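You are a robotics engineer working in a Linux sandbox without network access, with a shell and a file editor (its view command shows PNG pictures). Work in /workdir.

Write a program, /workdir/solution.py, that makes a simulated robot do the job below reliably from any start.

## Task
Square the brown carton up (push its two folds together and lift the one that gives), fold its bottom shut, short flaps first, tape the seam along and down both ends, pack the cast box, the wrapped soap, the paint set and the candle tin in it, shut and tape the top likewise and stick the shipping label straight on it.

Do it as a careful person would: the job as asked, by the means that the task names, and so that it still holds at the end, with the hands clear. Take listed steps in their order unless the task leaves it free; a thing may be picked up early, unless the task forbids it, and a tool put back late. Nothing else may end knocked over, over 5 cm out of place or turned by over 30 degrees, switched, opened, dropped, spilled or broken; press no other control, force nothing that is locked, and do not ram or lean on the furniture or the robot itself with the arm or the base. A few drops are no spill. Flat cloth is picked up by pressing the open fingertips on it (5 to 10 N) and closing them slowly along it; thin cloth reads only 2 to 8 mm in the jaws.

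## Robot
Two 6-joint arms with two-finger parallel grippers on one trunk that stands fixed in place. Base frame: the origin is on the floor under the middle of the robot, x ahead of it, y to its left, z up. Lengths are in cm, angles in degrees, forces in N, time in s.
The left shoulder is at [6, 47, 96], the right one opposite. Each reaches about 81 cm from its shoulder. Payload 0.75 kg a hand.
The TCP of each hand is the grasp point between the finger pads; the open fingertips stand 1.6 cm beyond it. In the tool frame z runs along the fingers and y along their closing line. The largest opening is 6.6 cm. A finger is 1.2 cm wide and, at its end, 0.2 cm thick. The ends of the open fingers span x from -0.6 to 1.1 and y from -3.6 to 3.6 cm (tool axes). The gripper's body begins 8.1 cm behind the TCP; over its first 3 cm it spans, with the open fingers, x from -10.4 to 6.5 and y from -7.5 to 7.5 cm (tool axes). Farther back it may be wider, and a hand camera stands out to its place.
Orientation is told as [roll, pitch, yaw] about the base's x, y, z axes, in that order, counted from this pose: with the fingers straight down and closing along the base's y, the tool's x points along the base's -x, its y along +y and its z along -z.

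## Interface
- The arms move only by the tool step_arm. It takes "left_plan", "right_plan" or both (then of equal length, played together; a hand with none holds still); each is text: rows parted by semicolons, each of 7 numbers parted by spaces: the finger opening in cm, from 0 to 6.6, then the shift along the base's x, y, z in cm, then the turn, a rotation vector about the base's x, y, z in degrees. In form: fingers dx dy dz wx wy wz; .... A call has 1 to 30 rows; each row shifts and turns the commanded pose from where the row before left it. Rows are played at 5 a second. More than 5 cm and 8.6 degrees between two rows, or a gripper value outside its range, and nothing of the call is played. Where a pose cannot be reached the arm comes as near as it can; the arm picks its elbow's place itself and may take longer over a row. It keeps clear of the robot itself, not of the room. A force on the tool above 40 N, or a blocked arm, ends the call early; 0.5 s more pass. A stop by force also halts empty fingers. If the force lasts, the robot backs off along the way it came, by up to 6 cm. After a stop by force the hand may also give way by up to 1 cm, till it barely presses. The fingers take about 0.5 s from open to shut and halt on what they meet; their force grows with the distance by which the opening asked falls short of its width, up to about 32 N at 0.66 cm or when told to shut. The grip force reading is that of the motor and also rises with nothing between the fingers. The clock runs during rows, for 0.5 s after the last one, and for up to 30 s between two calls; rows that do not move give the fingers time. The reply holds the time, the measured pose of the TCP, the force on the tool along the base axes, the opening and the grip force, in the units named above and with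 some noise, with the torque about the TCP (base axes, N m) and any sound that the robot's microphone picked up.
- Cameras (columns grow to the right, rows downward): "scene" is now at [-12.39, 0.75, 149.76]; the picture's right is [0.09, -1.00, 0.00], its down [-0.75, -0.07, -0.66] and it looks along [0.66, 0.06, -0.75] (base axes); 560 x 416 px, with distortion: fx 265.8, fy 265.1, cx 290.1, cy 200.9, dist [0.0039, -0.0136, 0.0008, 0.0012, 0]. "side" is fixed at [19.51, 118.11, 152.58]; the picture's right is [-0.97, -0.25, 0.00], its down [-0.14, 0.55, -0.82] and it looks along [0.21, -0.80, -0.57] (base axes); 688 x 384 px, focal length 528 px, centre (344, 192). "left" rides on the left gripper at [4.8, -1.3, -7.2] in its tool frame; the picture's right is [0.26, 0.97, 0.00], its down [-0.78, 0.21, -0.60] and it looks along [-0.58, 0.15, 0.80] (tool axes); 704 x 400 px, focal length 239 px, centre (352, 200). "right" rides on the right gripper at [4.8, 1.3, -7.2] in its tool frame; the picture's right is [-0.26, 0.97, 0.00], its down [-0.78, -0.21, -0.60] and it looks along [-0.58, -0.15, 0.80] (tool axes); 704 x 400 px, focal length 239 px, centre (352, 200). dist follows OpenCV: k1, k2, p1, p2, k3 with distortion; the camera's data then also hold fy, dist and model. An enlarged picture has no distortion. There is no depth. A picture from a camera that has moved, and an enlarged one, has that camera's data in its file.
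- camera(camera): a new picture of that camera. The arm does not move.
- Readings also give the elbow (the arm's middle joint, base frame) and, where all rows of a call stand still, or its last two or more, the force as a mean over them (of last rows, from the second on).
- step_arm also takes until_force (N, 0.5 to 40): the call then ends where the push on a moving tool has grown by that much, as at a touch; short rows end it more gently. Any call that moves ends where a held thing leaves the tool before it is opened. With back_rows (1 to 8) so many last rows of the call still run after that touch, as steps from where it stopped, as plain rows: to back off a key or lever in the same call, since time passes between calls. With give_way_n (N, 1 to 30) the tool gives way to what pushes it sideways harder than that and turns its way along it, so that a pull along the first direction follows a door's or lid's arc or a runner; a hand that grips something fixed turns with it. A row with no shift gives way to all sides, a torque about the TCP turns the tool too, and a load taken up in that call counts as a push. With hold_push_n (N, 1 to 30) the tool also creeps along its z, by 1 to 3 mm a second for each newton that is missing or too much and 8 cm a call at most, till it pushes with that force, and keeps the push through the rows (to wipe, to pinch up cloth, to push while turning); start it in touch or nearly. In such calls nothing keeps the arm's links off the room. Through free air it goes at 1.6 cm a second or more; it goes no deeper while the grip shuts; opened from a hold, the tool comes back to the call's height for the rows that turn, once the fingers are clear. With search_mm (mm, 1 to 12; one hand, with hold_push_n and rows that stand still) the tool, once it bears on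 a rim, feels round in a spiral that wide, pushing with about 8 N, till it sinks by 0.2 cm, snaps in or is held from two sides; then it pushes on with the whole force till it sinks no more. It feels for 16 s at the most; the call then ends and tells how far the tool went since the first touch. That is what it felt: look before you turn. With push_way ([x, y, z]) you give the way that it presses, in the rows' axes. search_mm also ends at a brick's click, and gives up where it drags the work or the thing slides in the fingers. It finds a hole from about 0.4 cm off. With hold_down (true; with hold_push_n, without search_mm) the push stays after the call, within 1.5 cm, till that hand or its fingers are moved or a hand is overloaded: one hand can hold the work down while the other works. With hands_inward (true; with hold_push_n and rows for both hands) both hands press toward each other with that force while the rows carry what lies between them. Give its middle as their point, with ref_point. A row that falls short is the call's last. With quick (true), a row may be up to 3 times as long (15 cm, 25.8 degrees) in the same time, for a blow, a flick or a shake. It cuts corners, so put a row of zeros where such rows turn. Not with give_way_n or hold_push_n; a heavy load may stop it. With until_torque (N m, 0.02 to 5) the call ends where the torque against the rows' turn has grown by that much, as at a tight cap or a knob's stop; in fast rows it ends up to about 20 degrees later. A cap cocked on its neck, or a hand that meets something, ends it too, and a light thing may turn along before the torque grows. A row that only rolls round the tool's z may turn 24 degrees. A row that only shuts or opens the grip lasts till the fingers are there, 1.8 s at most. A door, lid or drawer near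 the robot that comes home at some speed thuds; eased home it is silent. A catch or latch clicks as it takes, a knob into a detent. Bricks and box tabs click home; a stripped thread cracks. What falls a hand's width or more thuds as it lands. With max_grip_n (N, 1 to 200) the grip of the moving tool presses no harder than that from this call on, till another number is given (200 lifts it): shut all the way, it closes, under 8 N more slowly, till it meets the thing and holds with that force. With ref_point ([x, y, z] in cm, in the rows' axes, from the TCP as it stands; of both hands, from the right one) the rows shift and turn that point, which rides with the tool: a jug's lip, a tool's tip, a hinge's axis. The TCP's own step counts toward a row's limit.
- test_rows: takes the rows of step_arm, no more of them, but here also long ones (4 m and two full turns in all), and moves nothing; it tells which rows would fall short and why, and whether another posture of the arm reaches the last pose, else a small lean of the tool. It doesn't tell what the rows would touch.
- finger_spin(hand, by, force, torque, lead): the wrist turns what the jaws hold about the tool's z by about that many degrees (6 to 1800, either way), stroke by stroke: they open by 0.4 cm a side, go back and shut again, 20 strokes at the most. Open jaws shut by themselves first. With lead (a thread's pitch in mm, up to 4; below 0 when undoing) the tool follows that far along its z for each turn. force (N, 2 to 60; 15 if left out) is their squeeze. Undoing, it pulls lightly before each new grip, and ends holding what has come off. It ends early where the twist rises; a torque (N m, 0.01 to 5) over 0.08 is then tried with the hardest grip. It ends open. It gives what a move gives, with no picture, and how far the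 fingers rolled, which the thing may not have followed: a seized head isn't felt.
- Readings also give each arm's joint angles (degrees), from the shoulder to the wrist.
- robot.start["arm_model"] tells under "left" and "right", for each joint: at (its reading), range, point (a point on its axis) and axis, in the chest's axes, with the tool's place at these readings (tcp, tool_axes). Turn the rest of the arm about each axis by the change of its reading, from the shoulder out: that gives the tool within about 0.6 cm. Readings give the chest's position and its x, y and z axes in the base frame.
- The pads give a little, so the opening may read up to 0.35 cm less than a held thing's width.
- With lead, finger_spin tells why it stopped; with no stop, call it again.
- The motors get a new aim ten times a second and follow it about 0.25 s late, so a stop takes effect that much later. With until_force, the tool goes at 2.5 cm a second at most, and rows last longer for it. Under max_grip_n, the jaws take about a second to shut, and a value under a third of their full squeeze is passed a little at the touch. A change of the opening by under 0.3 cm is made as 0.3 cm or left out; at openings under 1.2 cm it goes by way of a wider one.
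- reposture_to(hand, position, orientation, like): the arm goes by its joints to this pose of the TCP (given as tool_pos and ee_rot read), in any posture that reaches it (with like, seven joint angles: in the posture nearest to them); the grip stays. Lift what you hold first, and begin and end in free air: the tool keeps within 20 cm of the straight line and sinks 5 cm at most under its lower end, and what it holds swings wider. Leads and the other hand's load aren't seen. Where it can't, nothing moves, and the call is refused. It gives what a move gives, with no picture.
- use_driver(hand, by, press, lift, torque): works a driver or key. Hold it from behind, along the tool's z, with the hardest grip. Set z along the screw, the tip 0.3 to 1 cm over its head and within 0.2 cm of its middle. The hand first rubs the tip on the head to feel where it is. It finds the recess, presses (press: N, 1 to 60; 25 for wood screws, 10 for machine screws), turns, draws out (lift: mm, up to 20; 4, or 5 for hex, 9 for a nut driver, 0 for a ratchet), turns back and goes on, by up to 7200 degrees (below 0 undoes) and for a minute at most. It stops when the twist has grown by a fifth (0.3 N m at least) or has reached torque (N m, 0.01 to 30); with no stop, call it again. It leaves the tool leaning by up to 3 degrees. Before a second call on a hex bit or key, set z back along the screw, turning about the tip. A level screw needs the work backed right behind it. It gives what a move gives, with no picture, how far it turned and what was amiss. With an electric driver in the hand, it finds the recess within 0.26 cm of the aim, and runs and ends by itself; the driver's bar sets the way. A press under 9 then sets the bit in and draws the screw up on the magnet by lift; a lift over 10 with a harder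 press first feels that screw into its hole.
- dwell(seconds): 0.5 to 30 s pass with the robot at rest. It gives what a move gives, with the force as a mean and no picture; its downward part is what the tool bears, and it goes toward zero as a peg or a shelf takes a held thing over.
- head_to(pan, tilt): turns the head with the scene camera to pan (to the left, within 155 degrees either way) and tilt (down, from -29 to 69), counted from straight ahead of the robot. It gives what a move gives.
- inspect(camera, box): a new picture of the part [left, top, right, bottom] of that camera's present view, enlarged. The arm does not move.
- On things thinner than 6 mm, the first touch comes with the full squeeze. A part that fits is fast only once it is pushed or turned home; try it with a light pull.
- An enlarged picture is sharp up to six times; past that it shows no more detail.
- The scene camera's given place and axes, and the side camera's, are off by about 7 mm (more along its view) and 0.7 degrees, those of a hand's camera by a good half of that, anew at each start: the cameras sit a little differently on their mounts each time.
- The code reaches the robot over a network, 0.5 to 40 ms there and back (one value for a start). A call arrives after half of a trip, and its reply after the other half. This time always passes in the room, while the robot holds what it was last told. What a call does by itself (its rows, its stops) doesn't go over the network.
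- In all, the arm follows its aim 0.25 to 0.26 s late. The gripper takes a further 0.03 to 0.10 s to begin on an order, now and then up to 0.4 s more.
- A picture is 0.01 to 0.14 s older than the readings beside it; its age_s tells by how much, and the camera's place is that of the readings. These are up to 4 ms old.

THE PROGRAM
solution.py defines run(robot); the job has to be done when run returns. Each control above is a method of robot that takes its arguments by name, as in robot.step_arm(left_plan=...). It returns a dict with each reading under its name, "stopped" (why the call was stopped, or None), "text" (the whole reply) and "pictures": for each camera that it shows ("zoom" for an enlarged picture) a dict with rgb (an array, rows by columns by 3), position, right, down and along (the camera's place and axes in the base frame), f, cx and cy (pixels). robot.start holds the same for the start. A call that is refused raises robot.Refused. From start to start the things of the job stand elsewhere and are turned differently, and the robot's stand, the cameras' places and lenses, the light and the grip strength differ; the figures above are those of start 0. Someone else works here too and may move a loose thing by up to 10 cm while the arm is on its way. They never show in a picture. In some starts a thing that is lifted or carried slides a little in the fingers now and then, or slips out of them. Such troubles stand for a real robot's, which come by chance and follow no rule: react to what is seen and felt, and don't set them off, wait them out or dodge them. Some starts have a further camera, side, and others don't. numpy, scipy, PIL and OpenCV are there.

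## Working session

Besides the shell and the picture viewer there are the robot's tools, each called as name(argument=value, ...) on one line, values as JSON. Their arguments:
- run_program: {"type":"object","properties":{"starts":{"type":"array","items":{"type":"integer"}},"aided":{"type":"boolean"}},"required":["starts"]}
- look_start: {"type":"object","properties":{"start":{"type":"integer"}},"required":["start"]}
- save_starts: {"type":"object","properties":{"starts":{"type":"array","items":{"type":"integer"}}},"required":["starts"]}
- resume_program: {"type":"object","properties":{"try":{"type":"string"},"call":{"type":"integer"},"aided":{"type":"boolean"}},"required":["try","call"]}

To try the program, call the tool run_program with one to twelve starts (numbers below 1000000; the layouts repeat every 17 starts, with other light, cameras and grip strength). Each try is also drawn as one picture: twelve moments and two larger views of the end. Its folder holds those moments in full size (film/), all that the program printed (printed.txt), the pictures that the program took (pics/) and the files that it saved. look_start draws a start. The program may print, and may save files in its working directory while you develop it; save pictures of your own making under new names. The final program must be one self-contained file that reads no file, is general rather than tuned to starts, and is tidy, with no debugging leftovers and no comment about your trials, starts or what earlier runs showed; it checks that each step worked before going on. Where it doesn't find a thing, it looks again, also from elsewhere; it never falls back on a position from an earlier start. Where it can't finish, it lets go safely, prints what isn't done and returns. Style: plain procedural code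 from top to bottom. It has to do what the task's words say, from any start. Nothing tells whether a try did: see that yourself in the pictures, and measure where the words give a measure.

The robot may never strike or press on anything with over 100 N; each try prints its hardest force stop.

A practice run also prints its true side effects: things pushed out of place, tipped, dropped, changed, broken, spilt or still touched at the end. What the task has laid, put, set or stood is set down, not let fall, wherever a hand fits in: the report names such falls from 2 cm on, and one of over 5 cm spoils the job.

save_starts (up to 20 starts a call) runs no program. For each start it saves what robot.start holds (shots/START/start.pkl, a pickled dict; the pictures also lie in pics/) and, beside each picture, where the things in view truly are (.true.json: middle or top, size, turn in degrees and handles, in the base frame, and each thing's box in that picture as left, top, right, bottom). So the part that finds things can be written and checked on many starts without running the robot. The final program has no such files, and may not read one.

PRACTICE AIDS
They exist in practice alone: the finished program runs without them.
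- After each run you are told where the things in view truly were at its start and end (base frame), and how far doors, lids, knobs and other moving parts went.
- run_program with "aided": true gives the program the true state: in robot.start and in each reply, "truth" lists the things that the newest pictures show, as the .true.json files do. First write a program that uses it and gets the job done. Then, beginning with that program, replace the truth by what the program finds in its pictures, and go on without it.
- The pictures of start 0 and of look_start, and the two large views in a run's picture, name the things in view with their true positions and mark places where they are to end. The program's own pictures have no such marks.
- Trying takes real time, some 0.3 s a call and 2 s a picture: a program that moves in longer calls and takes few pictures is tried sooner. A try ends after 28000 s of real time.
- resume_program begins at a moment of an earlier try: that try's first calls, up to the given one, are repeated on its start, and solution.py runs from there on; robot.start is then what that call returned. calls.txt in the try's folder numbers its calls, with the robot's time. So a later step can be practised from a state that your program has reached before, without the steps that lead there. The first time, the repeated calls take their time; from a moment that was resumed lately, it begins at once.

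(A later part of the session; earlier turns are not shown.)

```bash
cd /workdir; cat dev/src/40_see.py
```

```text
# ---------------------------------------------------------------- finding things
COLOURS = {  # logarithms of red to green, blue to green and brightness, each against those of the table top
    "table": [(0, 0, 0), (-0.02, -0.05, -0.4), (-0.03, -0.08, -0.8)],
    "white": [(0.09, 0.15, 0.3), (0.05, 0.13, 0.05), (0.11, 0.04, -0.3)],
    "pink": [(0.13, 0.22, 0.05), (0.27, 0.2, 0.1), (0.43, 0.17, -0.4)],
    "yellow": [(0.12, -0.39, 0.2), (0.06, -0.25, 0.05), (0.23, -0.69, -0.6)],
    "green": [(-0.27, -0.24, -0.5), (-0.2, -0.15, -0.1)],
    "brown": [(0.34, -0.17, 0), (0.16, -0.15, 0), (0.33, -0.24, -0.6), (0.35, -0.25, -1.2)],
    "orange": [(0.43, -0.48, -0.6), (0.38, -0.45, -0.1), (0.65, -0.4, -0.5)],
    "red": [(0.85, 0, -0.9), (1.05, 0, -0.7), (0.7, 0.05, -0.5)],
    "dark": [(0.08, 0.08, -1.0), (0.07, 0.17, -0.7), (0.12, 0.1, -1.6), (0.22, -0.15, -2.0)]}
MISTAKEN = {"pink": "white", "yellow": "brown orange", "orange": "yellow", "brown": "orange"}  # in glare, shade or print


def cuboid(length, width, bottom, top, u=0, v=0):
    return grid((u - length / 2, u + length / 2), (v - width / 2, v + width / 2), (bottom, top))


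def drum(radius, bottom, top, u=0, v=0):
    return np.array([(u + radius * np.cos(a), v + radius * np.sin(a), z)
                     for a in np.arange(24) * np.pi / 12 for z in (bottom, top)])


GOODS = {"wrapped soap": (7.8, 5.2, 2.6), "paint set": (9.2, 3.4, 3.2), "cast box": (8.4, 5.4, 3.0),
         "candle tin": (5.4, 5.4, 3.7)}
SHAPES = {  # a shape is a list of convex parts, each with its colour
    name: [(colour, cuboid(*GOODS[name][:2], z, TABLE + GOODS[name][2])) for z in (TABLE, TABLE + GOODS[name][2])]
    for name, colour in (("wrapped soap", "pink"), ("paint set", "yellow"), ("cast box", "white"))}
SHAPES["candle tin"] = [("white", drum(2.25, 77.7, 77.7)), ("green", drum(2.7, TABLE, 77.7))]
SHAPES["feeder"] = [("white", cuboid(11.4, 7.6, 81.5, 81.5, u=-2.6)), ("dark", cuboid(11.6, 11.8, TABLE, 81.4))]
GUN_PARTS = [("red", drum(3.7, 2.6, 2.6, 3.8, 0.75)), ("orange", drum(5.45, -2.5, 2.4, 3.8, 0.75)),
             ("red", cuboid(13, 2.1, -1.6, 1.6, -8.8, -1.72))]  # hub, roll and handle; x runs toward the roller, z along it
SHAPES["tape gun"] = [(colour, corners + (TABLE + 2.9) * UP) for colour, corners in GUN_PARTS]
FOOTPRINTS = {name: [(0, 0, *size)] for name, size in GOODS.items()}  # u, v, length, width, height
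FOOTPRINTS["feeder"] = [(0, 0, 12, 11.8, 7.5), (-6, 0, 4.6, 7.6, 7.5)]
FOOTPRINTS["tape gun"] = [(3.8, 0.75, 10.4, 10.4, 5.8), (-8.8, -1.72, 13, 2.4, 4.6), (11.5, -3.5, 7.6, 5.6, 5.6)]
CUBE = cuboid(6, 6, -3, 3)
DOUBTED, IGNORED = (0.4, 0.5), (0.4, 0.1)  # the value and the weight that hidden points have in a fit


def named(point, radius):
    """An enlarged picture with its colours named."""
    picture = zoom(np.array(point, float), radius)
    image = np.log(cv2.GaussianBlur(picture["rgb"].astype(np.float32), (0, 0), 1) + 8)
    tones = np.dstack([image[..., 0] - image[..., 1], image[..., 2] - image[..., 1], image[..., 1]])
    greenish = tones[(tones[..., 1] < -0.08) & (tones[..., 2] > 4.4)]
    if len(greenish) > 1000:
        greenish = greenish[greenish[:, 0] < np.percentile(greenish[:, 0], 10) + 0.05]
        if np.median(greenish[:, 0]) < 0.03:
            S.table_tone = np.median(greenish, axis=0)
    names, samples = zip(*[(i, tone) for i, kind in enumerate(COLOURS.values()) for tone in kind])
    weights = np.float32([1, 1, 0.22])
    gaps = [((tones - np.float32(S.table_tone + tone)) * weights) ** 2 @ ONES for tone in samples]
    picture["colours"] = np.array(names, np.uint8)[np.argmin(gaps, axis=0)]
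    picture["bare"] = cv2.morphologyEx(np.uint8(picture["colours"] == 0) & (tones[..., 2] > S.table_tone[2] - 0.6),
                                       cv2.MORPH_OPEN, np.ones((5, 5)))
    picture["slopes"] = slopes(picture)
    return picture


def view(point, radius, shown=None):
    """A picture in which the robot has no colour, nor has what it holds, but for the load of one hand."""
    picture = named(point, radius)
    hide(picture, grid((-5, 17.9), (-65, 65), (83,)))
    for h in HANDS:
        tip, axes = where(h)
        points = hand_points((tip, axes), opening(h))
        forearm = np.vstack([tip - 21 * axes[:, 2] + CUBE, S.reply[h + "_elbow"] + CUBE])
        loads = [tip + load @ axes.T for load in S.load[h] if h != shown]
        for part in (points[:16][0::2], points[:16][1::2], points[16:], forearm, *loads):
            hide(picture, part)
    return picture


def view_things(point, radius):
    """A view in which the standing carton hides what lies behind it."""
    picture = view(point, radius)
    for _, corners in carton_shape(S.flaps) if S.standing else ():
        hide(picture, placed(corners, S.carton))
    return picture


def outline(picture, points):
    return cv2.convexHull(np.float32(project(picture, points)))[:, 0]


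def hide(picture, points):
    cv2.fillConvexPoly(picture["colours"], np.int32(outline(picture, points)), 255)


def frames(places):
    """Places (x, y, heading) as matrices of three axes and an origin; such matrices stay as they are."""
    places = np.asarray(places, float)
    if places.shape[-1] == 4:
        return places
    x, y, heading = np.moveaxis(places, -1, 0)
    c, s = cos_sin(heading)
    return np.moveaxis(np.array([[c, -s, 0 * c, x], [s, c, 0 * c, y], [0 * c, 0 * c, 0 * c + 1, 0 * c]]), (0, 1), (-2, -1))


def placed(points, place):
    frame = frames(place)
    return points @ frame[:, :3].T + frame[:, 3]


def pixels_at(picture, points, places):
    """Where points of a shape appear for each of many places: two tables, of columns and of rows."""
    seen = np.float32(picture["axes"].T @ (frames(places) - np.outer(picture["eye"], (0, 0, 0, 1))))
    x, y, z = (seen[:, i] @ np.float32([*points.T, np.ones(len(points))]) for i in range(3))
    return [side / z * np.float32(picture["f"]) + np.float32(picture[c]) for side, c in ((x, "cx"), (y, "cy"))]


def inner_points(picture, shape, place):
    """For each part, points in it that no earlier part of another colour covers."""
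    parts = []
    for i, (colour, corners) in enumerate(shape):
        points = np.random.default_rng(0).dirichlet(np.full(len(corners), 1.2 / len(corners)), 80) @ corners
        points += 0.06 * (corners.mean(axis=0) - points)
        for other, cover in shape[:i]:
            if other != colour:
                points = points[depth_in(picture, placed(cover, place), placed(points, place)) < 0]
        parts.append((colour, points))
    return parts


def rim_points(picture, shape, place):
    """Points just inside and just outside the outline of a shape of one colour."""
    points, ways = edge_points(picture, shape, place, inner=False)
    points, ways = placed(points[::3], place), ways[::3]
    pixels, scale = project(picture, points), picture["f"] / np.linalg.norm(points[0] - picture["eye"])
    parts = []
    for colour, side in ((shape[0][0], -1), ("not " + shape[0][0], 1)):
        rim = np.vstack([on_level(picture, pixels + ways * scale * side * cm, points[:, 2:]) for cm in (0.5, 1.6)])
        depth = np.max([depth_in(picture, placed(corners, place), rim) for _, corners in shape], axis=0)
        parts.append((colour, (rim[-side * depth > 0.4 * scale] - spot(place, 0, 0, 0)) @ rz(place[2])))
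    return parts


def depth_in(picture, corners, points):
    """How many pixels deep points appear inside the outline of a part."""
    hull = outline(picture, corners)
    return np.array([cv2.pointPolygonTest(hull, tuple(pixel), True) for pixel in project(picture, points)])


def mean_shown(values, shown, hidden):
    weights = np.where(shown, np.float32(1), np.float32(hidden[1]))
    return (np.where(shown, values, np.float32(hidden[0])) * weights).sum(axis=1) / weights.sum(axis=1)


def colour_fit(picture, parts, places, hidden=DOUBTED):
    """For each place, the share of a shape's points with the right colour."""
    shares = []
    for colour, points in parts:
        if len(points):
            seen = cv2.remap(picture["colours"], *pixels_at(picture, points, places), cv2.INTER_NEAREST, borderValue=255)
            worth = np.zeros(256, np.float32)
            worth[:len(COLOURS)] = [name not in colour if colour.startswith("not") else (name == colour) + 0.5 * (name in MISTAKEN.get(colour, ""))
                                    for name in COLOURS]
            shares.append(mean_shown(worth[seen], seen != 255, hidden))
    return np.mean(shares, axis=0)


def edge_points(picture, shape, place, inner=True):
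    """Points along the outlines of a shape's parts, with the way across the outline in the picture."""
    points, ways = [], []
    for i, (_, corners) in enumerate(shape):
        pixels = project(picture, placed(corners, place))
        hull = cv2.convexHull(np.float32(pixels), returnPoints=False)[:, 0]
        for a, b in zip(hull, np.roll(hull, -1)):
            along = pixels[b] - pixels[a]
            count = int(np.linalg.norm(along) / 5) + 1
            line = np.linspace(corners[a], corners[b], 2 * count + 1)[1::2]
            for _, other in [] if inner else shape[:i] + shape[i + 1:]:
                line = line[depth_in(picture, placed(other, place), placed(line, place)) < 1] if len(line) else line
            points += list(line)
            ways += [np.array([along[1], -along[0]]) / (np.linalg.norm(along) + 1e-6)] * len(line)
    return np.array(points), np.float32(ways)


def edge_fit(picture, points, ways, places):
    """For each place, how sharply the picture changes across these outline points."""
    pixels = pixels_at(picture, points, places)
    right, down = (cv2.remap(slope, *pixels, cv2.INTER_LINEAR) for slope in picture["slopes"])
    slope = right * ways[:, :1] + down * ways[:, 1:]
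    tint = slope - (slope @ ONES)[..., None] / 3
    shown = cv2.remap(picture["colours"], *pixels, cv2.INTER_NEAREST, borderValue=255) != 255
    return mean_shown(np.tanh(4 * np.sqrt(slope**2 @ ONES) + 12 * np.sqrt(tint**2 @ ONES)), shown, (0.2, 0.1))


def around(place, cm, step, degrees, turn_step):
    shifts, turns = np.arange(-cm, cm + 0.001, step), np.arange(-degrees, degrees + 0.001, turn_step)
    return np.stack(np.meshgrid(shifts, shifts, turns), axis=-1).reshape(-1, 3) + place


def best_of(places, fit):
    return places[np.argmax(np.concatenate([fit(part) for part in np.array_split(places, len(places) // 4000 + 1)]))]


def colour_points(picture, shape, place):
    return (rim_points if shape[0][0] == "brown" else inner_points)(picture, shape, place)


def fit_at(picture, shape, place, hidden=DOUBTED):
    return colour_fit(picture, colour_points(picture, shape, place), place[None], hidden)[0]


def locate(picture, shape, near, cm, degrees):
    """The place, within so many cm and degrees of one, at which a shape fits the picture, and how well (0 to 1)."""
    place, inner = np.array(near, float), shape[0][0] != "brown"
    size = np.ptp(np.vstack([corners for _, corners in shape])[:, :2], axis=0).max()
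    stride, parts = 12 if inner else 5, colour_points(picture, shape, place)
    place = best_of(around(place, cm, max(1, min(cm / 14, size / 6)), degrees, min(stride, degrees / 2) + 1e-6),
                    lambda places: colour_fit(picture, parts, places))
    parts = colour_points(picture, shape, place)
    if inner and len({colour for colour, _ in shape}) == 1:
        parts += rim_points(picture, shape, place)[1:]
    place = best_of(around(place, 1.5, 0.5, min(stride, degrees), stride / 4), lambda places: colour_fit(picture, parts, places, IGNORED))
    twist = min(70 / size, degrees / 2)
    for step, count in ((0.2, 5), (0.06, 3)):
        points, ways = edge_points(picture, shape, place, inner)
        place = best_of(around(place, step * count, step, step * count * twist, step * twist + 1e-6),
                        lambda places: edge_fit(picture, points, ways, places) + 0.5 * colour_fit(picture, parts, places, IGNORED))
    return place, fit_at(picture, shape, place)


def look_over_table():
    """Find the near edge of the table and the foot of the leaflet's board."""
    picture = view((50, -8, TABLE), 36)
    xs = np.arange(20, 90, 0.5)
    ys = np.arange(-50, 30, 0.5)
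    pixels = pixels_at(picture, grid((0,), ys, (TABLE,)), grid(xs, (0,), (0,)))
    bare = cv2.remap(picture["bare"], *pixels, cv2.INTER_NEAREST).mean(axis=1)
    board = np.isin(cv2.remap(picture["colours"], *pixels, cv2.INTER_NEAREST), (1, 2))
    edge = xs[np.argmax(bare > 0.08)]
    row = np.argmax((board.mean(axis=1) > 0.3) & (xs > edge + 30) | (xs == xs[-1]))
    foot, middle = xs[row] - 1, np.median(ys[board[row:row + 4].any(axis=0)]) if board[row].any() else 0
    for i, top in enumerate((80, 86, 92, 101)):
        S.blocks["leaflet", i] = ((foot + 20 + 3.8 * i, middle, 0), 20, 25, top)
    S.table_x = (edge if edge > 24 else 18, foot)
    log('table', S.table_x, middle, D.truth.get('leaflet', {}).get('centre'))  #dev


def note(name, place):
    S.places[name] = place
    S.taken.discard(name)
    for i, (u, v, length, width, height) in enumerate(FOOTPRINTS[name]):
        S.blocks[name, i] = ((*spot(place, u, v, 0)[:2], place[2]), length / 2, width / 2, TABLE + height)


def forget(name):
    del S.places[name]
    S.taken.add(name)
    S.blocks = {key: block for key, block in S.blocks.items() if key[0] != name}


LYING = {"feeder": (1, 0, 60), "tape gun": (-1, 30, 60), "paint set": (-1, 0, 90), "candle tin": (1, 0, 0),
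         "wrapped soap": (1, 0, 90), "cast box": (1, 0, 90)}  # side of the table, usual heading and its range


def survey(side, last=()):
    """Find all that lies on one side of the table, each thing outside the earlier ones; tells what is missing."""
    middle, missing = np.mean(S.table_x), []
    picture = view_things((middle + 1, 30 * side - 6, TABLE + 2), 27)
    table = cv2.convexHull(cv2.findNonZero(picture["bare"]))
    for name, (on_side, heading, degrees) in sorted(LYING.items(), key=lambda item: item[0] in last):
        if on_side == side and name not in S.taken:
            if name == "cast box":
                picture["colours"][cv2.fillConvexPoly(0 * picture["bare"], table, 1) == 0] = 255
                hide(picture, grid((S.table_x[1], 95), (-60, 60), (TABLE,)))
            place, fit = locate(picture, SHAPES[name], (middle, 30 * side - 6, heading), 30, degrees)
            log('  saw', name, place, round(float(fit), 2), true_error(name, place))  #dev
            if fit < 0.55:
                missing.append(name)
                continue
            note(name, place)
            for _, corners in SHAPES[name]:
                hide(picture, placed(corners, place))
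    return missing


def survey_again(side):
    """Survey a side; where something is missing, again with the hands parked and then with the head turned that way."""
    missing = survey(side)
    if missing:
        park()
        missing = survey(side, missing)
    if missing:
        aim_head(25 * side, 48)
        missing = survey(side, missing)
        aim_head(*HEAD)
    if set(missing) - set(S.places):
        raise Trouble("I do not find the " + ", ".join(missing))


def look_again(name):
    """Find a thing anew, first near its last place."""
    before = S.places[name]
    for cm, degrees in ((2, 8), (12, 40)):
        picture = view_things(spot(before, 0, 0, TABLE + 2), cm + (7 if name in GOODS else 15))
        place, fit = locate(picture, SHAPES[name], before, cm, min(degrees, LYING[name][2]))
        log('  again', name, place, true_error(name, place), '%.2f' % fit)  #dev
        if fit > 0.6:
            if fit > 0.8 or fit_at(picture, SHAPES[name], before) < fit - 0.06:  # else too little of it shows
                note(name, place)
            return
    park()
    survey_again(LYING[name][0])


def check_things():
    """Look again for each thing that does not show at its place."""
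    picture = view_things((np.mean(S.table_x) - 4, -6, TABLE), 34)
    for name, place in list(S.places.items()):
        if fit_at(picture, SHAPES[name], place, hidden=(1, 1)) < 0.55:
            log('  check', name, true_error(name, place))  #dev
            look_again(name)


def come_to(name, poses_at):
    """Bring a hand to a pose at a thing and look again from there, as it may have been moved meanwhile."""
    for _ in range(3):
        before = S.places[name]
        travel(**poses_at(before))
        look_again(name)
        if not moved(S.places[name], before):
            return
```

```bash
cd /workdir; cat dev/src/50_plan.py dev/src/60_square.py dev/src/99.py
```

```text
# ---------------------------------------------------------------- choosing where to work
def slack(steps, least=-99, **widths):
    """The least room (cm) that hands in these steps, each {hand: pose}, leave to things and to the ends of reach."""
    blocks, room = [block for key, block in S.blocks.items() if key not in ("table", "carton")], 99
    for step in steps:
        for h, pose in step.items():
            room = min(room, reach(h, pose) / 4)
            if room > least:
                room = min(room, clearance(hand_points(pose, widths.get(h, OPEN), S.load[h]), blocks))
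            if room <= least:
                return room
    return room


def floor_room(points, places):
    """The least room (cm) around points of the carton in these places."""
    blocks = [block for key, block in S.blocks.items() if key not in ("table", "carton", "deck")]
    points = np.vstack([placed(points, place) for place in places])
    high = points[points[:, 2] > TABLE + 2]
    return min(clearance(points, blocks), clearance(high, [ROOM["deck"]]) - 1 if len(high) else 99)


def sheet(length, width, zs, v=0):
    return grid(np.linspace(-length / 2, length / 2, 9), v + np.linspace(-width / 2, width / 2, int(width / 2.6) + 2), zs)


def choose(options, room_of, enough=2.0):
    """Of (cost, option) pairs the cheapest one with enough room, or else a cheap one with much."""
    best, best_worth = None, -99
    for cost, option in sorted(options, key=lambda pair: pair[0]):
        if enough - cost <= best_worth:
            break
        worth = min(room_of(option, best_worth + cost), enough) - cost
        if worth > best_worth:
            best, best_worth, room = option, worth, worth + cost
    log('  chose', best, 'room %.1f' % room)  #dev
    return best, room


def least_of(least, *rooms):
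    """The least value of some functions, but no more of them called than it takes to fall under a bound."""
    room = 99
    for measure in rooms:
        room = min(room, measure())
        if room <= least:
            break
    return room


def places_near(place, headings):
    """Places all over the middle of the table, with a cost for the way there."""
    spots = grid(np.arange(S.table_x[0] + 9, min(S.table_x[1] - 8, 52), 1.5), np.arange(-24, 14, 1.5), headings)
    return [(0.03 * np.hypot(*(p - place)[:2]) + 0.004 * abs(p[2] - place[2]), p) for p in spots]


# ---------------------------------------------------------------- squaring the carton up
HALF_LENGTH, HALF_WIDTH, FLAP = 11.1, 7.65, 7.4
FLAT = sheet(24.4, 37.2, (TABLE + 0.5,), v=-7.5)
TUBE = sheet(24.4, 22.6, (TABLE + 0.5, TABLE + 8))
OVERHANG = np.array([(u, side * (11.3 + d), TABLE + d) for u in np.linspace(-12, 12, 7) for d in (2, 4, 7) for side in (1, -1)])


def across(place, v):
    return np.r_[spot(place, 0, v, 0)[:2], place[2]]


def tube_shape(angle):
    """The lying carton, its side walls risen by an angle."""
    c, s = cos_sin(angle)
    return [("brown", np.vstack([cuboid(24.4, 22.3, TABLE, TABLE), cuboid(24.4, 22.3, *[TABLE + 0.3 + 15.1 * s] * 2, v=-15 * c)]))]


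def see_tube(near, cm, degrees):
    """Find the lying carton; tells the angle at which its side walls stand."""
    picture = view(spot(near, 0, -5, TABLE + 5), 19 + cm)
    fits = []
    for angle in (2, *range(10, 50, 4), *range(50, 99, 8)):
        place, fit = locate(picture, tube_shape(angle), near, cm, degrees)
        sharpness = edge_fit(picture, *edge_points(picture, tube_shape(angle), place, False), place[None])[0]
        fits.append((fit + sharpness, fit, angle, place))
    _, fit, angle, place = max(fits, key=lambda found: found[0])
    log('  tube', angle, true_error('flat carton', place), '%.2f' % fit, flaps())  #dev
    if fit < 0.75:
        raise Trouble("I do not find the carton")
    c, s = cos_sin(angle)
    S.carton, S.blocks["carton"] = place, (across(place, -7.5 * c), 12.3, 11.3 + 7.5 * c, TABLE + 1 + 15.1 * s)
    return angle


def at_left_fold(place, u, dip=68, gap=0):
    return spot(place, u, 11.4 + gap, TABLE + 0.6 * cos_sin(dip)[0]), lean(min(place[2] - 90, -92), dip)


def under_right_fold(place, angle, gap=0):
    c, s = cos_sin(angle)
    radius = np.interp(angle, (0, 20), (14.4, 13.9))
    return (spot(place, 0, -11.3 - radius * c - 1.6 * gap, TABLE + 0.3 + radius * s),
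            lean(place[2] + 90, np.interp(angle, (30, 75), (60, 47))))


def astride_right_fold(place, angle, gap=0):
    """One finger behind the upper edge of the side wall; the other comes down on the upper wall."""
    c, s = cos_sin(angle)
    radius, dip = np.interp(angle, (55, 80), (15.4, 14.5)), np.interp(angle, (35, 60), (55, 74))
    R = lean(place[2] + 90, dip, 90)
    v = -11.3 - radius * c + 1.85 / np.tan(np.radians(max(dip, angle))) - 2.6 * gap
    return spot(place, 0, v, TABLE - 1.45 + radius * s) + R[:, 1] * OPEN / 2, R


def side_flaps(place, dip, tipped, out=0):
    """The hands on the tube's two near side flaps, with the tube tipped up about its far edge."""
    c, s = cos_sin(tipped)
    return {h: backed((spot(place, 12.2 - 22.6 * c + 11.3 * s, HALF_LENGTH * SIDE[h], TABLE + 22.6 * s + 11.3 * c),
                       lean(place[2], dip)), out) for h in HANDS}


def to_side_flaps(place):
    return [raised(side_flaps(place, 32, 0, out), up) for out, up in ((4.5, 2.5), (3.5, 0.3), (0, 0))]


def dragging(place, h):
    return {h: (spot(place, 0, -7.5 + 3 * SIDE[h], TABLE + 0.6), lean(place[2] + 45 * SIDE[h], 90))}


def plan_squaring(risen, right_hand, may_drag):
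    """Where to drag the flat carton, where to steer it while its walls rise, and where along its fold the left hand goes."""
    def room_of(option, least):
        flat, tube, u = option
        return least_of(least, lambda: flat[0] - S.table_x[0] - 7, lambda: floor_room(TUBE, [tube]) + 0.5,
                        lambda: 2 * floor_room(FLAT, np.linspace(S.carton, flat, 5)[2:]) + 1 if flat is not S.carton else 9,
                        lambda: floor_room(OVERHANG, [tube]) + 1,
                        lambda: slack([{"left": at_left_fold(flat, u, gap=1), "right": right_hand(flat, risen, 1)},
                                       {"left": at_left_fold(tube, u, 41), "right": astride_right_fold(tube, 136)},
                                       {"left": at_left_fold(tube, u, 54), "right": astride_right_fold(tube, 28, 1)}], least, left=0),
                        lambda: slack(to_side_flaps(across(tube, 6)), least),
                        lambda: max(slack([dragging(p, h) for p in (S.carton, flat)]) for h in HANDS) + 1)

    flats = [(0, S.carton)] + [(cost + 0.6, place) for cost, place in places_near(S.carton, (S.carton[2],))
                               if may_drag and np.hypot(*(place - S.carton)[:2]) > 2]
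    steers = [(0.015 * abs(slide) + 0.008 * abs(by) + 0.03 * abs(u - 1), slide, by, u) for slide in (0, 3, 6, 9, 12)
              for by in {0, round(5 - S.carton[2])} for u in (1, -2, 3)]
    return choose([(cost + more, (flat, across(flat, -slide) + (0, 0, by), u)) for cost, flat in flats
                   for more, slide, by, u in steers], room_of, 1.2)[0]


def drag_flat_carton(place):
    h = max(HANDS, key=lambda h: slack([dragging(p, h) for p in (S.carton, place)]))
    start, end = dragging(S.carton, h)[h], dragging(place, h)[h]
    way = (end[0] - start[0]) / np.linalg.norm(end[0] - start[0])
    S.width[h] = OPEN
    if travel(**{h: shifted(start, 5 * UP)}) and move(**{h: shifted(start, 1.5 * UP)}) and press(**{h: start}, cm=0.5):
        st('on', h)  #dev
        press(**{h: shifted(end, 0.5 * way)}, cm=1, hold_push_n=10)
    st('dragged', h)  #dev
    lift(4, h)


def walls_have_risen(place):
    """With the right fold lifted, tells whether the upper wall has come up with it on the left."""
    picture = view(spot(place, 6, -4, TABLE + 10), 12)
    fit = colour_fit(picture, [("brown", grid((9, 10.5), (-7, -5, -3, -1), (TABLE + 12.3,)))], place[None])[0]
    log('  risen? %.2f' % fit, flaps())  #dev
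    return fit > 0.6


def raise_walls(place, tube, u, risen, right_hand, hover):
    """Push the folds together and take the right one up till the side walls stand; the left hand must end low."""
    dip = 41 if risen and slack([{"left": at_left_fold(place, u, 41, 1)}], left=0) > 0.5 else 68
    start = {"left": at_left_fold(place, u, dip, 0.8), "right": right_hand(place, risen, 1)}
    S.width.update(left=0, right=OPEN)
    if not (travel(**raised(start, 6)) and move(**raised(start, 1.2))
            and press(shifted(start["left"], -0.45 * UP), shifted(start["right"], -0.45 * UP * (not risen)), cm=0.35)):
        return False
    st('down', pos=True)  #dev
    table = {h: where(h)[0][2] - start[h][0][2] for h in HANDS}
    up = {"left": table["left"] - 0.15, "right": 0 if risen else table["right"] + hover}
    met, leftward, squeeze, top = across(place, 0.8), rz(place[2])[:, 1], 0, max(risen, 56)

    def hands(at, left_dip, angle):
        fading = np.interp(angle, (36, 56), (1, 0))
        return {"left": shifted(at_left_fold(at, u, left_dip), (up["left"] + 0.3 * (1 - fading)) * UP),
                "right": shifted(right_hand(at, angle), fading * up["right"] * UP + squeeze * max(0, 1 - angle / 56) * leftward)}

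    press(hands(met, dip, risen)["left"], [shifted(right_hand(place, risen, gap), up["right"] * UP) for gap in (1, 0.4)], cm=0.5)
    up["right"] -= 0 if risen else behind("right")[2]
    for _ in range(3):
        press(**hands(met, dip, risen), cm=0.5)
        st('in', pos=True)  #dev
        lack = 0.8 - (behind("left") - behind("right")) @ leftward
        if risen or lack < 0.2:
            break
        squeeze += min(1.3 * lack, 0.8)
    arc = [hands(met, dip, angle) for angle in np.linspace(risen, top, 10)]
    for first, last in ((0, 10),) if risen else ((0, 7), (7, 10)):
        if not press(**per_hand(arc[first:last]), cm=1.1, degrees=4):
            return False
        st('arc')  #dev
        if not risen and (np.linalg.norm(behind("right")) > 2.4 if first == 0 else not walls_have_risen(met)):
            press(**per_hand(arc[last - 1:0:-1] + [raised(start, 1.2)]), cm=1.1, degrees=4)
            return False
    rest = [hands(at, dip, top) for at in np.linspace(met, tube, 4)] + [hands(tube, 41, a) for a in (62, 70, 78, 86, 94)]
    return press(**per_hand(rest), cm=1.1, degrees=4) and np.linalg.norm(behind("right")) < 2.4


def fold_walls_over(tube):
    """Fold the side walls as far as they go, as they spring back by half a right angle; tells where the tube is left."""
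    def room_of(place, least):
        return least_of(least, lambda: floor_room(OVERHANG, [place]) + 1, lambda: floor_room(TUBE, [place]) + 0.5,
                        lambda: slack([{"right": astride_right_fold(place, 136)}] + to_side_flaps(place), least) - 0.5)

    press(left=[shifted(backed(S.goal["left"], cm), up * UP) for cm, up in ((3, 0.5), (9, 3), (18, 16))], cm=2.2)
    st('left', 'right')  #dev
    if press(right=[astride_right_fold(tube, angle) for angle in range(96, 137, 5)], cm=1):
        st('136', 'right')  #dev
        tube = choose([(0.03 * abs(tube[1] + v + 4), across(tube, v)) for v in range(0, 13, 2)], room_of, 1.2)[0]
        press(right=shifted(astride_right_fold(tube, 136), 0.3 * UP), cm=0.8)
        ask("dwell", seconds=9)
        press(right=[shifted(astride_right_fold(tube, angle), up * UP) for angle, up in
                     ((130, 0.8), (120, 1), (110, 1), (100, 1.2), (92, 1.4), (88, 3))], cm=1.3)
    return tube


def square_up():
    near, cm, degrees, drags = (np.mean(S.table_x) - 4, -3, 10), 18, 40, 0
    for hover in (0.27, 0.27, 0.27, 0.6, 0.45, 0.8, 0.1) * 2:
        angle = see_tube(near, cm, degrees)
        if angle > 70:
            return
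        risen, right_hand = (angle, astride_right_fold) if angle > 16 else (0, under_right_fold)
        near, tube, u = plan_squaring(risen, right_hand, angle < 8 and drags < 2)
        if near is not S.carton:
            drag_flat_carton(near)
            drags += 1
        else:
            standing, drags = raise_walls(near, tube, u, risen, right_hand, hover), 0
            st('risen', *HANDS)  #dev
            if standing and risen:
                tube = fold_walls_over(tube)
            elif where("right")[0][2] > TABLE + 10:
                press(right=[shifted(right_hand(tube, a, (90 - a) / 60), 0.5 * UP) for a in range(84, 23, -10)], cm=1.5)
            near, S.blocks["carton"] = tube, (across(tube, -4), 12.3, 17, TABLE + 15.6)
        back_off({h: rz(near[2]) @ (0, 2 * SIDE[h], 4) for h in HANDS if where(h)[0][2] < 92})
        park()
        cm, degrees = 13, 30
    raise Trouble("the carton does not square up")


def standing_up(place, dip, count, lag=34):
    """The tube turns with the hands in the air, comes down on an edge and is tipped the rest of the way."""
    end, tipped = np.r_[spot(place, -19.85, 0, 0)[:2], place[2]], dip - lag
    aloft = [raised(side_flaps(S.carton + (end - S.carton) * t**3, 32 + (dip - 32) * t, tipped * t), min(2.2, 12 * t))
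             for t in np.linspace(0, 1, count + 1)[1:]]
    return aloft + [raised(side_flaps(end, dip, angle), 0.4 + 0.2 * max(0, angle - 90)) for angle in np.linspace(tipped, 93, count // 5 + 1)]


def plan_standing():
    def room_of(option, least):
        place, dip = option
        c, s = cos_sin(dip - 43)
        wall = np.array([(-HALF_WIDTH - d * c, v, TABLE + d * s) for d in range(8, 17) for v in (-11.2, 11.2)])
        return least_of(least, lambda: place[0] - S.table_x[0] - 8.5, lambda: clearance(placed(wall, place), [ROOM["deck"]]) + 0.5,
                        lambda: slack(standing_up(place, dip, 5)[::-1], least),
                        lambda: floor_room(STANDING, [place + (0, 0, 90)]) - 0.5, lambda: slack([pinching(place + (0, 0, 90))]))

    return choose([(cost + 0.03 * (112 - dip), (place, dip)) for cost, place in places_near(S.carton, (0, 10, 20, 30))
                   for dip in (112, 104, 96)], room_of, 1.5)[0]


def tip_up():
    """Take the tube by two flaps and stand it up, the bottom end on top."""
    for _ in range(3):
        place, dip = plan_standing()
        S.width.update(left=4.5, right=4.5)
        way = to_side_flaps(S.carton)
        if travel(**way[0]) and move(**per_hand(way[1:]), cm=1.5):
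            jaws(force=14, left=0, right=0)
            st('gripped')  #dev
            if min(opening(h) for h in HANDS) > 0.12:
                break
        jaws(left=4.5, right=4.5)
        move(**way[0])
        park()
        see_tube(S.carton, 13, 30)
    else:
        raise Trouble("I cannot take hold of the carton")
    press(**per_hand(standing_up(place, dip, 20)[:19]), cm=1.6, degrees=4.8)
    st('aloft')  #dev
    for lag in (34, 44, 54):
        press(**per_hand(standing_up(place, dip, 20, lag)[19:]), cm=0.6)
        st('stood')  #dev
        if max(behind(h)[2] for h in HANDS) < 1.1:
            break
        lift(3, *HANDS)
    jaws(left=3.5, right=3.5)
    move(**{h: (S.goal[h][0] + 6 * UP, lean(place[2], dip - 15)) for h in HANDS})
    note_carton(place + (0, 0, 90))
    park()


def stand_on_end():
    for _ in range(3):
        tip_up()
        picture, lying = view(spot(S.carton, 0, 0, TABLE + 10), 26), S.carton - (0, 0, 90)
        fit = locate(picture, carton_shape(S.flaps), S.carton, 8, 15)[1]
        if fit > 0.88 or fit > locate(picture, tube_shape(90), lying, 14, 15)[1]:
            see_carton()
            return
        S.standing = False
        square_up()
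    raise Trouble("the carton does not stand up")


# ---------------------------------------------------------------- the job
def look_around():
    del S.blocks["unknown"], S.blocks["behind"]
    look_over_table()
    for side in (1, -1):
        survey_again(side)


def closing_room(place, least):
    return least_of(least, lambda: folding_room(place, least), lambda: taping_room(place, least))


def finishing_room(place, least):
    return least_of(least, lambda: labelling_room(place, least), lambda: closing_room(place, least))


def let_go():
    """Set down what the hands hold and take them out of the way."""
    S.busy = set()
    for h in HANDS:
        try:
            if S.load[h]:
                put_back(h)
            jaws(**{h: OPEN})
            back_off({h: 5 * UP})
            park(h)
        except (Trouble, S.robot.Refused):
            print("The %s hand stays where it is." % h)


STEPS = [("matching arms and camera", calibrate), ("finding the things", look_around), ("squaring the carton up", square_up),
         ("standing it on end", stand_on_end), ("shutting and taping the bottom", lambda: shut_and_tape(closing_room)),
         ("turning it over", turn_over), ("packing", pack), ("shutting and taping the top", lambda: shut_and_tape(finishing_room)),
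         ("sticking the label on", stick_label)]


def run(robot):
    begin(robot)
    for i, (_, step) in enumerate(STEPS):
        try:
            step()
        except (Trouble, robot.Refused, ValueError, cv2.error) as trouble:
            print("Stopped: %s. Not done: %s." % (trouble, ", ".join(words for words, _ in STEPS[i:])))
            let_go()
            return
    print("Finished" + "".join(", but " + doubt for doubt in S.doubts) + ".")
```

```bash
cd /workdir; cat dev/src/80_tape.py dev/src/90_label.py
```

```text
# ---------------------------------------------------------------- taping
# Lifted by its handle, the gun swings between the fingers till the handle's end rests on the hand.
# Its slip, a turn and a shift in its own frame, tells how far it is from that rest.
ROLLER, GRIP = np.array([14.15, -5.05, 0.1]), np.array([-5.3, -1.72, -1.4])
GUN_IN_HAND = rx(180) @ ry(48)
GUN_UPRIGHT = np.array([[0, -1, 0], [0, 0, 1], [-1, 0, 0]])
GUN = np.vstack([drum(5.45, -2.6, 2.6, 3.8, 0.75)[::3], cuboid(3, 5.5, -2.8, 2.8, 14, -3.6), cuboid(2, 2.2, -1.7, 1.7, -14.4, -1.72)])
HELD_GUN = (GUN - GRIP) @ GUN_IN_HAND.T - TCP_TO_TIP
# The stroke: the roller's u and its height over the seam, then the gun's forward lean.
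BEFORE_FAR_END = [(-15.5, 3, 14), (-14.3, -4.8, 2)]
UP_FAR_END = [(-9.1, -4.8, 2), (-9.1, -2.2, 4), (-9.3, 0.5, 7)]
OVER_FAR_EDGE = [(-11, 3.2, 8)]
ONTO_SEAM = [(-9.6, 2.4, 8), (-9.3, -0.8, 8)]
ALONG_SEAM = [(-10, -4), (-2, 3.5), (5, 10.9)]
ROUND_NEAR_EDGE = [(12.6, 1.7, 40), (13.9, 1.5, 75)]
DOWN_NEAR_END = [(13.8, -1.1, 75), (10.6, -1.1, 75), (10.6, -3.6, 68)]
TEAR_OFF = [(14, -3, 70), (15, 0.6, 50), (16, 8, 35)]


def gun_frames(slips):
    tip, R = where("right")
    axes = R @ GUN_IN_HAND @ turn(slips[..., :3])
    return np.concatenate([axes, (tip - R @ TCP_TO_TIP)[:, None] + axes @ (slips[..., 3:] - GRIP)[..., None]], axis=-1)


def see_gun(swing=4):
    """Measure the gun's slip, which may have changed by about so many degrees of swing; tells whether it was seen."""
    slip, spread, usual = S.slip, np.array([3, swing, 3, 0.4, 0.15, 0.3]), np.array([8, 40, 8, 1, 0.4, 0.6])
    frame = gun_frames(slip)
    picture = named(placed(np.array([1, -1, 0]), frame), 17)
    picture["colours"][cv2.erode(np.uint8(picture["colours"] == list(COLOURS).index("dark")), np.ones((7, 7))) > 0] = 255
    shape = GUN_PARTS[int(frame[:, 2] @ (picture["eye"] - frame[:, 3]) < 12):]
    draws = np.random.default_rng(0).normal(size=(9, 1500, 6))
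    for i, draw in enumerate(draws):
        slips = slip + spread * draw
        frame, tried = gun_frames(slip), gun_frames(slips)
        fit = colour_fit(picture, inner_points(picture, shape, frame), tried, IGNORED) - 0.03 * ((slips / usual) ** 2).sum(axis=1)
        if i:
            fit += 2 * edge_fit(picture, *edge_points(picture, shape + [("dark", drum(1.2, -2.6, 2.6, *ROLLER[:2]))], frame), tried)
        best = slips[np.argsort(fit)[-30:]]
        slip, spread = best.mean(axis=0), 0.3 * spread + 0.8 * best.std(axis=0)
    fit = fit_at(picture, shape, gun_frames(slip))
    if fit > 0.45:
        S.slip = slip
    gun_report('saw %.2f' % fit)  #dev
    return fit > 0.45


def with_gun(place, stops, aside=0):
    """The hand's poses that hold the roller flat and at these stops, as far as the wrist can make up for the slip."""
    for share in (1, 0.5, 0):
        poses = []
        for u, height, forward_lean in stops:
            R = rz(place[2]) @ ry(forward_lean) @ GUN_UPRIGHT @ turn((0, 2, 0) - share * S.slip[:3]) @ GUN_IN_HAND.T
            roller = R @ GUN_IN_HAND @ turn(S.slip[:3]) @ (ROLLER - GRIP + S.slip[3:])
            poses.append((spot(place, u, aside - 0.3, S.flaps["hinge"] + 0.55 + height) - roller + R @ TCP_TO_TIP, R))
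        if not S.slip.any() or min(reach("right", pose) for pose in poses) > 3:
            break
    return poses


def pinning(place):
    return spot(place, -3, -5.3, S.flaps["hinge"] + 1.2), lean(place[2] + 90, 45)


def taping_room(place, least):
    """The room for the stroke; it counts for less where the gun comes to rest on the robot's deck at the near end."""
    far, near = with_gun(place, BEFORE_FAR_END), with_gun(place, [(3.5, 0, 10), (11, 0, 10)] + DOWN_NEAR_END[1:])
    return least_of(least, lambda: max(clearance(near[-1][0] + HELD_GUN @ near[-1][1].T, [ROOM["deck"]]) - 0.5, 0.9),
                    lambda: slack([{"left": pinning(place)}] + [{"right": pose} for pose in far], least),
                    lambda: slack([{"right": pose} for pose in near], least - 1) + 1,
                    lambda: floor_room(hand_points(far[1], 2, [HELD_GUN]), [(0, 0, 0)]))


def on_gun_handle(place):
    poses = [(spot(place, GRIP[0] + 0.3, GRIP[1], TABLE + 0.45), lean(place[2] + 180 + twist, 90)) for twist in (0, 3, 6, 9)]
    return next((pose for pose in poses if reach("right", pose) > 5), poses[-1])


def lay_gun_down():
    S.slip = np.zeros(6)
    put_back("right")
    note("tape gun", S.gun_rest)
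    look_again("tape gun")


def take_gun(astray=False):
    """Lift the gun in a light grip, which lets it swing to its rest, and then hold it hard."""
    for force in (15, 12, 12, 10):
        S.width["right"] = OPEN
        come_to("tape gun", lambda place: {"right": shifted(on_gun_handle(place), 9 * UP)})
        place = S.places["tape gun"]
        if not astray and np.hypot(*(place - S.gun_rest)[:2]) > 4:
            S.gun_rest = place
        if move(right=shifted(on_gun_handle(place), 5 * UP)) and move(right=on_gun_handle(place), cm=1):
            jaws(force=force, right=0)
            st('gun', 'right')  #dev
            if 1.6 < opening("right") < 2.8 and lift(22, "right") and jaws(right=0) and opening("right") > 1.6:
                S.load["right"], S.taken_from["right"] = [HELD_GUN], (shifted(on_gun_handle(S.gun_rest), 0.5 * UP), 22, 1)
                forget("tape gun")
                if (see_gun(18) and S.slip[1] > -14) or astray:
                    return
                lay_gun_down()
                continue
        jaws(right=OPEN)
        back_off({"right": 8 * UP})
        park("right")
    raise Trouble("I cannot take the tape gun")


def stroke(stops, aside=0, cm=0.6):
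    """Draw the gun through some stops; tells what was heard: a rip as tape comes off the roll, a snap as it tears."""
    S.heard = ""
    drawn = press(right=with_gun(S.carton, stops, aside), cm=cm, degrees=3)
    gun_report(str(stops[-1]))  #dev
    if not drawn or np.linalg.norm(behind("right")) > 3.2:
        raise Snag
    return S.heard


def along_seam(us):
    """Draw the roller, which has come down on the seam, along it with a firm push."""
    height = placed(ROLLER, gun_frames(S.slip))[2] - S.flaps["hinge"] - 0.55
    return stroke([(u, np.clip(height - 1.9, -1.6, 0.2), 9) for u in us], cm=0.8)


def start_strip():
    """Tape up the far end and onto the seam, harder each time till it takes there in one piece; tells whether it did."""
    for harder, aside in ((0, 0), (0.5, 0), (0.7, -0.9), (0.7, 0.9), (1.1, 0)):
        if harder:
            lift(8, "right")
        travel(right=with_gun(S.carton, BEFORE_FAR_END)[0])
        see_gun()
        arrive(right=with_gun(S.carton, BEFORE_FAR_END, aside)[1])
        gun_report('pre')  #dev
        up = [(u + harder, height, forward_lean + 3 * harder) for u, height, forward_lean in UP_FAR_END]
        took = "rip" in stroke(up[:2], aside, cm=0.45)
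        stroke(up[2:], aside, cm=0.45)
        stroke(OVER_FAR_EDGE)
        see_gun()
        arrive(right=with_gun(S.carton, ONTO_SEAM)[0])
        if "snap" not in S.heard + stroke(ONTO_SEAM[1:]) + along_seam(ALONG_SEAM[0]) and took:
            return True
    return False


def end_strip():
    """Tape round the near edge and down that end, to one side if need be, and tear the tape off; tells whether it took."""
    stroke(ROUND_NEAR_EDGE)
    for aside in (-0.4, -1.2, 0.5):
        see_gun()
        arrive(right=with_gun(S.carton, DOWN_NEAR_END, aside)[0])
        gun_report('near')  #dev
        took = "rip" in stroke(DOWN_NEAR_END[1:], aside, cm=0.4)
        if took:
            break
        stroke([TEAR_OFF[0], ROUND_NEAR_EDGE[-1]], cm=0.9)
    stroke(TEAR_OFF, cm=0.9)
    return took


def pin_carton():
    S.width["left"] = OPEN
    move(left=[shifted(pinning(S.carton), 4 * UP), shifted(pinning(S.carton), 0.8 * UP)], cm=1.8)
    press(left=shifted(pinning(S.carton), -1.8 * UP), cm=0.7)
    st('pinned', 'left')  #dev


def tape_seam():
    """With the left hand on the shut flaps, tape from the far end to the near one; tells whether each end took it."""
    take_gun()
    ends, astride = np.zeros(2, bool), opening("left") < 5
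    try:
        ends[0] = start_strip()
        if astride:
            lift(4, "left")
            S.width["left"] = OPEN
            move(left=(spot(S.carton, 4, -14, S.flaps["hinge"] + 7), lean(S.carton[2] + 110, 42)))
        follow_carton()
        for us in ALONG_SEAM[1:]:
            see_gun()
            along_seam(us)
        if astride:
            pin_carton()
        ends[1] = end_strip()
    except Snag:
        log('SNAG')  #dev
        back_off({"right": 10 * UP})
    lift(6, "left")
    S.busy = set()
    park("left")
    lay_gun_down()
    if np.hypot(*(S.places["tape gun"] - S.gun_rest)[:2]) > 3.5 or abs(wrap(S.places["tape gun"][2] - S.gun_rest[2])) > 22:
        take_gun(astray=True)
        lay_gun_down()
    return ends


def tape_seen(hinge):
    """Which spots along the seam are more orange than the card beside them, and which down the near end differ from it."""
    top = hinge + 0.55
    picture = zoom(spot(S.carton, 2, 0, top - 2), 14)
    image = np.log(cv2.GaussianBlur(picture["rgb"].astype(np.float32), (0, 0), 1.5) + 4)

    def contrast(u, z):
        lines = [pixels_at(picture, grid((u,), np.linspace(*vs, 12), (z,)), S.carton[None]) for vs in ((-1.7, 1.7), (-4.6, -3.2), (3.2, 4.6))]
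        middle, left, right = (np.median(cv2.remap(image, *line, cv2.INTER_LINEAR)[0], axis=0) for line in lines)
        return middle - (left + right) / 2

    log('  tape', np.array([contrast(u, top) @ (1, 0, -1) for u in np.linspace(-10, 10, 11)]), np.array([np.abs(contrast(11.3, top - d)).max() for d in (1.5, 2.5, 3.5, 4.5, 5.5)]))  #dev
    return ([contrast(u, top) @ (1, 0, -1) > 0.28 for u in np.linspace(-10, 10, 15)]
            + [np.abs(contrast(11.3, top - down)).max() > 0.055 for down in (1.5, 2.5)])


def shut_and_tape(room_of):
    """Fold the upper flaps shut and tape them, again where the tape has gaps."""
    ends = np.zeros(2, bool)
    for _ in range(3):
        if S.flaps["left"] == S.flaps["right"] == 90:
            S.width["left"] = OPEN
            come_to_carton(lambda place: {"left": shifted(pinning(place), 7 * UP)})
            pin_carton()
            S.busy = {"left"}
        else:
            fold_shut(room_of)
        ends |= tape_seam()
        see_carton({"left": 50}, {"right": 50}, {"left": 50, "right": 50})
        taped = all(tape_seen(S.flaps["hinge"]))
        if S.flaps["left"] == S.flaps["right"] == 90 and ends.all() and taped:
            return
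    if min(S.flaps["left"], S.flaps["right"]) < 90:
        raise Trouble("the tape does not hold the flaps")
    S.doubts.append("the tape may have gaps")


# ---------------------------------------------------------------- the label
LID = UPRIGHT + 0.6
LABEL_ASIDE = -3.2
LABEL_EDGES = (LABEL_ASIDE - 3.8, LABEL_ASIDE + 3.8)
HELD_LABEL = [("white", np.vstack([grid((u,), LABEL_EDGES, (z,)) for u, z in ((5.5, 95.3), (0, 94), (-4.9, 91.1))]))]
STUCK_LABEL = [("white", grid((-5.7, 5.7), LABEL_EDGES, (LID,)))]


def at_label(place, depth, up=0):
    """The left fingers above and below the label's near edge, so deep along it."""
    return spot(place, depth - 8.3, 0, 81.6 + up), lean(place[2], 22, 90)


def laying_label(place, slope):
    """The left hand with the label's far end on the carton."""
    c, s = cos_sin(slope)
    return spot(place, 9.9 * c - 5.7, LABEL_ASIDE, LID + 0.1 + 9.9 * s), lean(place[2] + 180, 35, 90)


def on_label(place, u, height):
    return spot(place, u, LABEL_ASIDE, LID + height), lean(place[2] - 90, 65)


def labelling_room(place, least):
    taking = np.vstack([hand_points(at_label(S.places["feeder"], *way), 3.5) for way in ((1.5, 0), (-3, 0), (-8.5, 4))])
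    return least_of(least, lambda: clearance(taking, [(place, 11.3, 7.9, LID)]) + 0.5,
                    lambda: slack([{"left": laying_label(place, slope), "right": on_label(place, -4, 0)} for slope in (12, 60)], least))


def label_on_feeder():
    """The place that the feeder would have if the label lay straight on it, or None where the label is gone."""
    place, fit = locate(view(spot(S.places["feeder"], -2.6, 0, 81.5), 10), SHAPES["feeder"][:1], S.places["feeder"], 3, 24)
    log('  on feeder', place, '%.2f' % fit)  #dev
    return place if fit > 0.6 else None


def take_label():
    S.width["left"] = 3.5
    come_to("feeder", lambda place: {"left": at_label(place, -6, 7)})
    come_to("feeder", lambda place: {"left": at_label(place, -4, 1)})
    label = label_on_feeder()
    if label is None:
        raise Trouble("the label is not on its feeder")
    arrive(left=at_label(label, -2.5, 0.2))
    press(left=at_label(label, 1.5), cm=0.7)
    jaws(left=0)
    st('label', 'left')  #dev
    press(left=[at_label(label, -0.5, 1), at_label(label, -8.5, 4)], cm=0.6)
    press(left=at_label(label, -10, 18), cm=1.5)
    S.load["left"], S.taken_from["left"] = [grid((-3.8, 3.8), (-2, 2), (5, 9.9))], (at_label(label, 1.5, 0.5), 14, -1)


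def see_label(shape, z):
    """How far the label is off its place and heading on the carton, and whether it was seen."""
    place, fit = locate(view(spot(S.carton, 0, LABEL_ASIDE, z), 11, "left"), shape, S.carton, 3, 24)
    log('  label', place - S.carton, '%.2f' % fit, D.truth.get('shipping label', {}).get('centre'), D.truth.get('shipping label', {}).get('yaw'), true_carton())  #dev
    return (place - S.carton) * (fit > 0.5), fit > 0.5


def stick_label():
    for _ in range(3):
        take_label()
        travel(left=(spot(S.carton, 4, LABEL_ASIDE, 95), lean(S.carton[2] + 180, 8, 90)))
        askew, held = see_label(HELD_LABEL, 93)
        if held or label_on_feeder() is None:
            break
        jaws(left=3.5)
        S.load["left"] = []
    else:
        raise Trouble("I cannot take the label")
    S.taken.add("feeder")  # without its label it is no longer looked for
    del S.places["feeder"]
    S.width["right"] = 2
    come_to_carton(lambda place: {"left": shifted(laying_label(place - askew, 48), 4 * UP),
                                  "right": shifted(on_label(place, -5, 7), rz(place[2]) @ (-3, 8, 0))})
    arrive(left=shifted(laying_label(S.carton - askew, 48), 1.5 * UP))
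    press(left=[laying_label(S.carton - askew, slope) for slope in (48, 40, 30, 20, 12)], cm=0.7)
    move(right=[on_label(S.carton, -3.8, 5), on_label(S.carton, -3.8, 1.3)])
    press(right=on_label(S.carton, -3.8, 0), cm=0.4)
    st('pressed', 'right')  #dev
    jaws(left=1.5)
    S.load["left"] = []
    press(left=[shifted(S.goal["left"], rz(S.carton[2]) @ way) for way in ((4, 0, 0.5), (7, -3, 8))], cm=0.7)
    park("left")
    lift(1.5, "right")
    S.width["right"] = 3
    press(right=[on_label(across(S.carton, v), u, height) for u in (-2.8, 2.8) for v in (0, -2.5, 2.5)
                 for height in (1.6, 0, 0, 1.6)], cm=0.9)
    lift(6, "right")
    see_carton()
    askew, seen = see_label(STUCK_LABEL, LID)
    if not seen or abs(askew[2]) > 8:
        S.doubts.append("the label may not lie straight on the carton")
```

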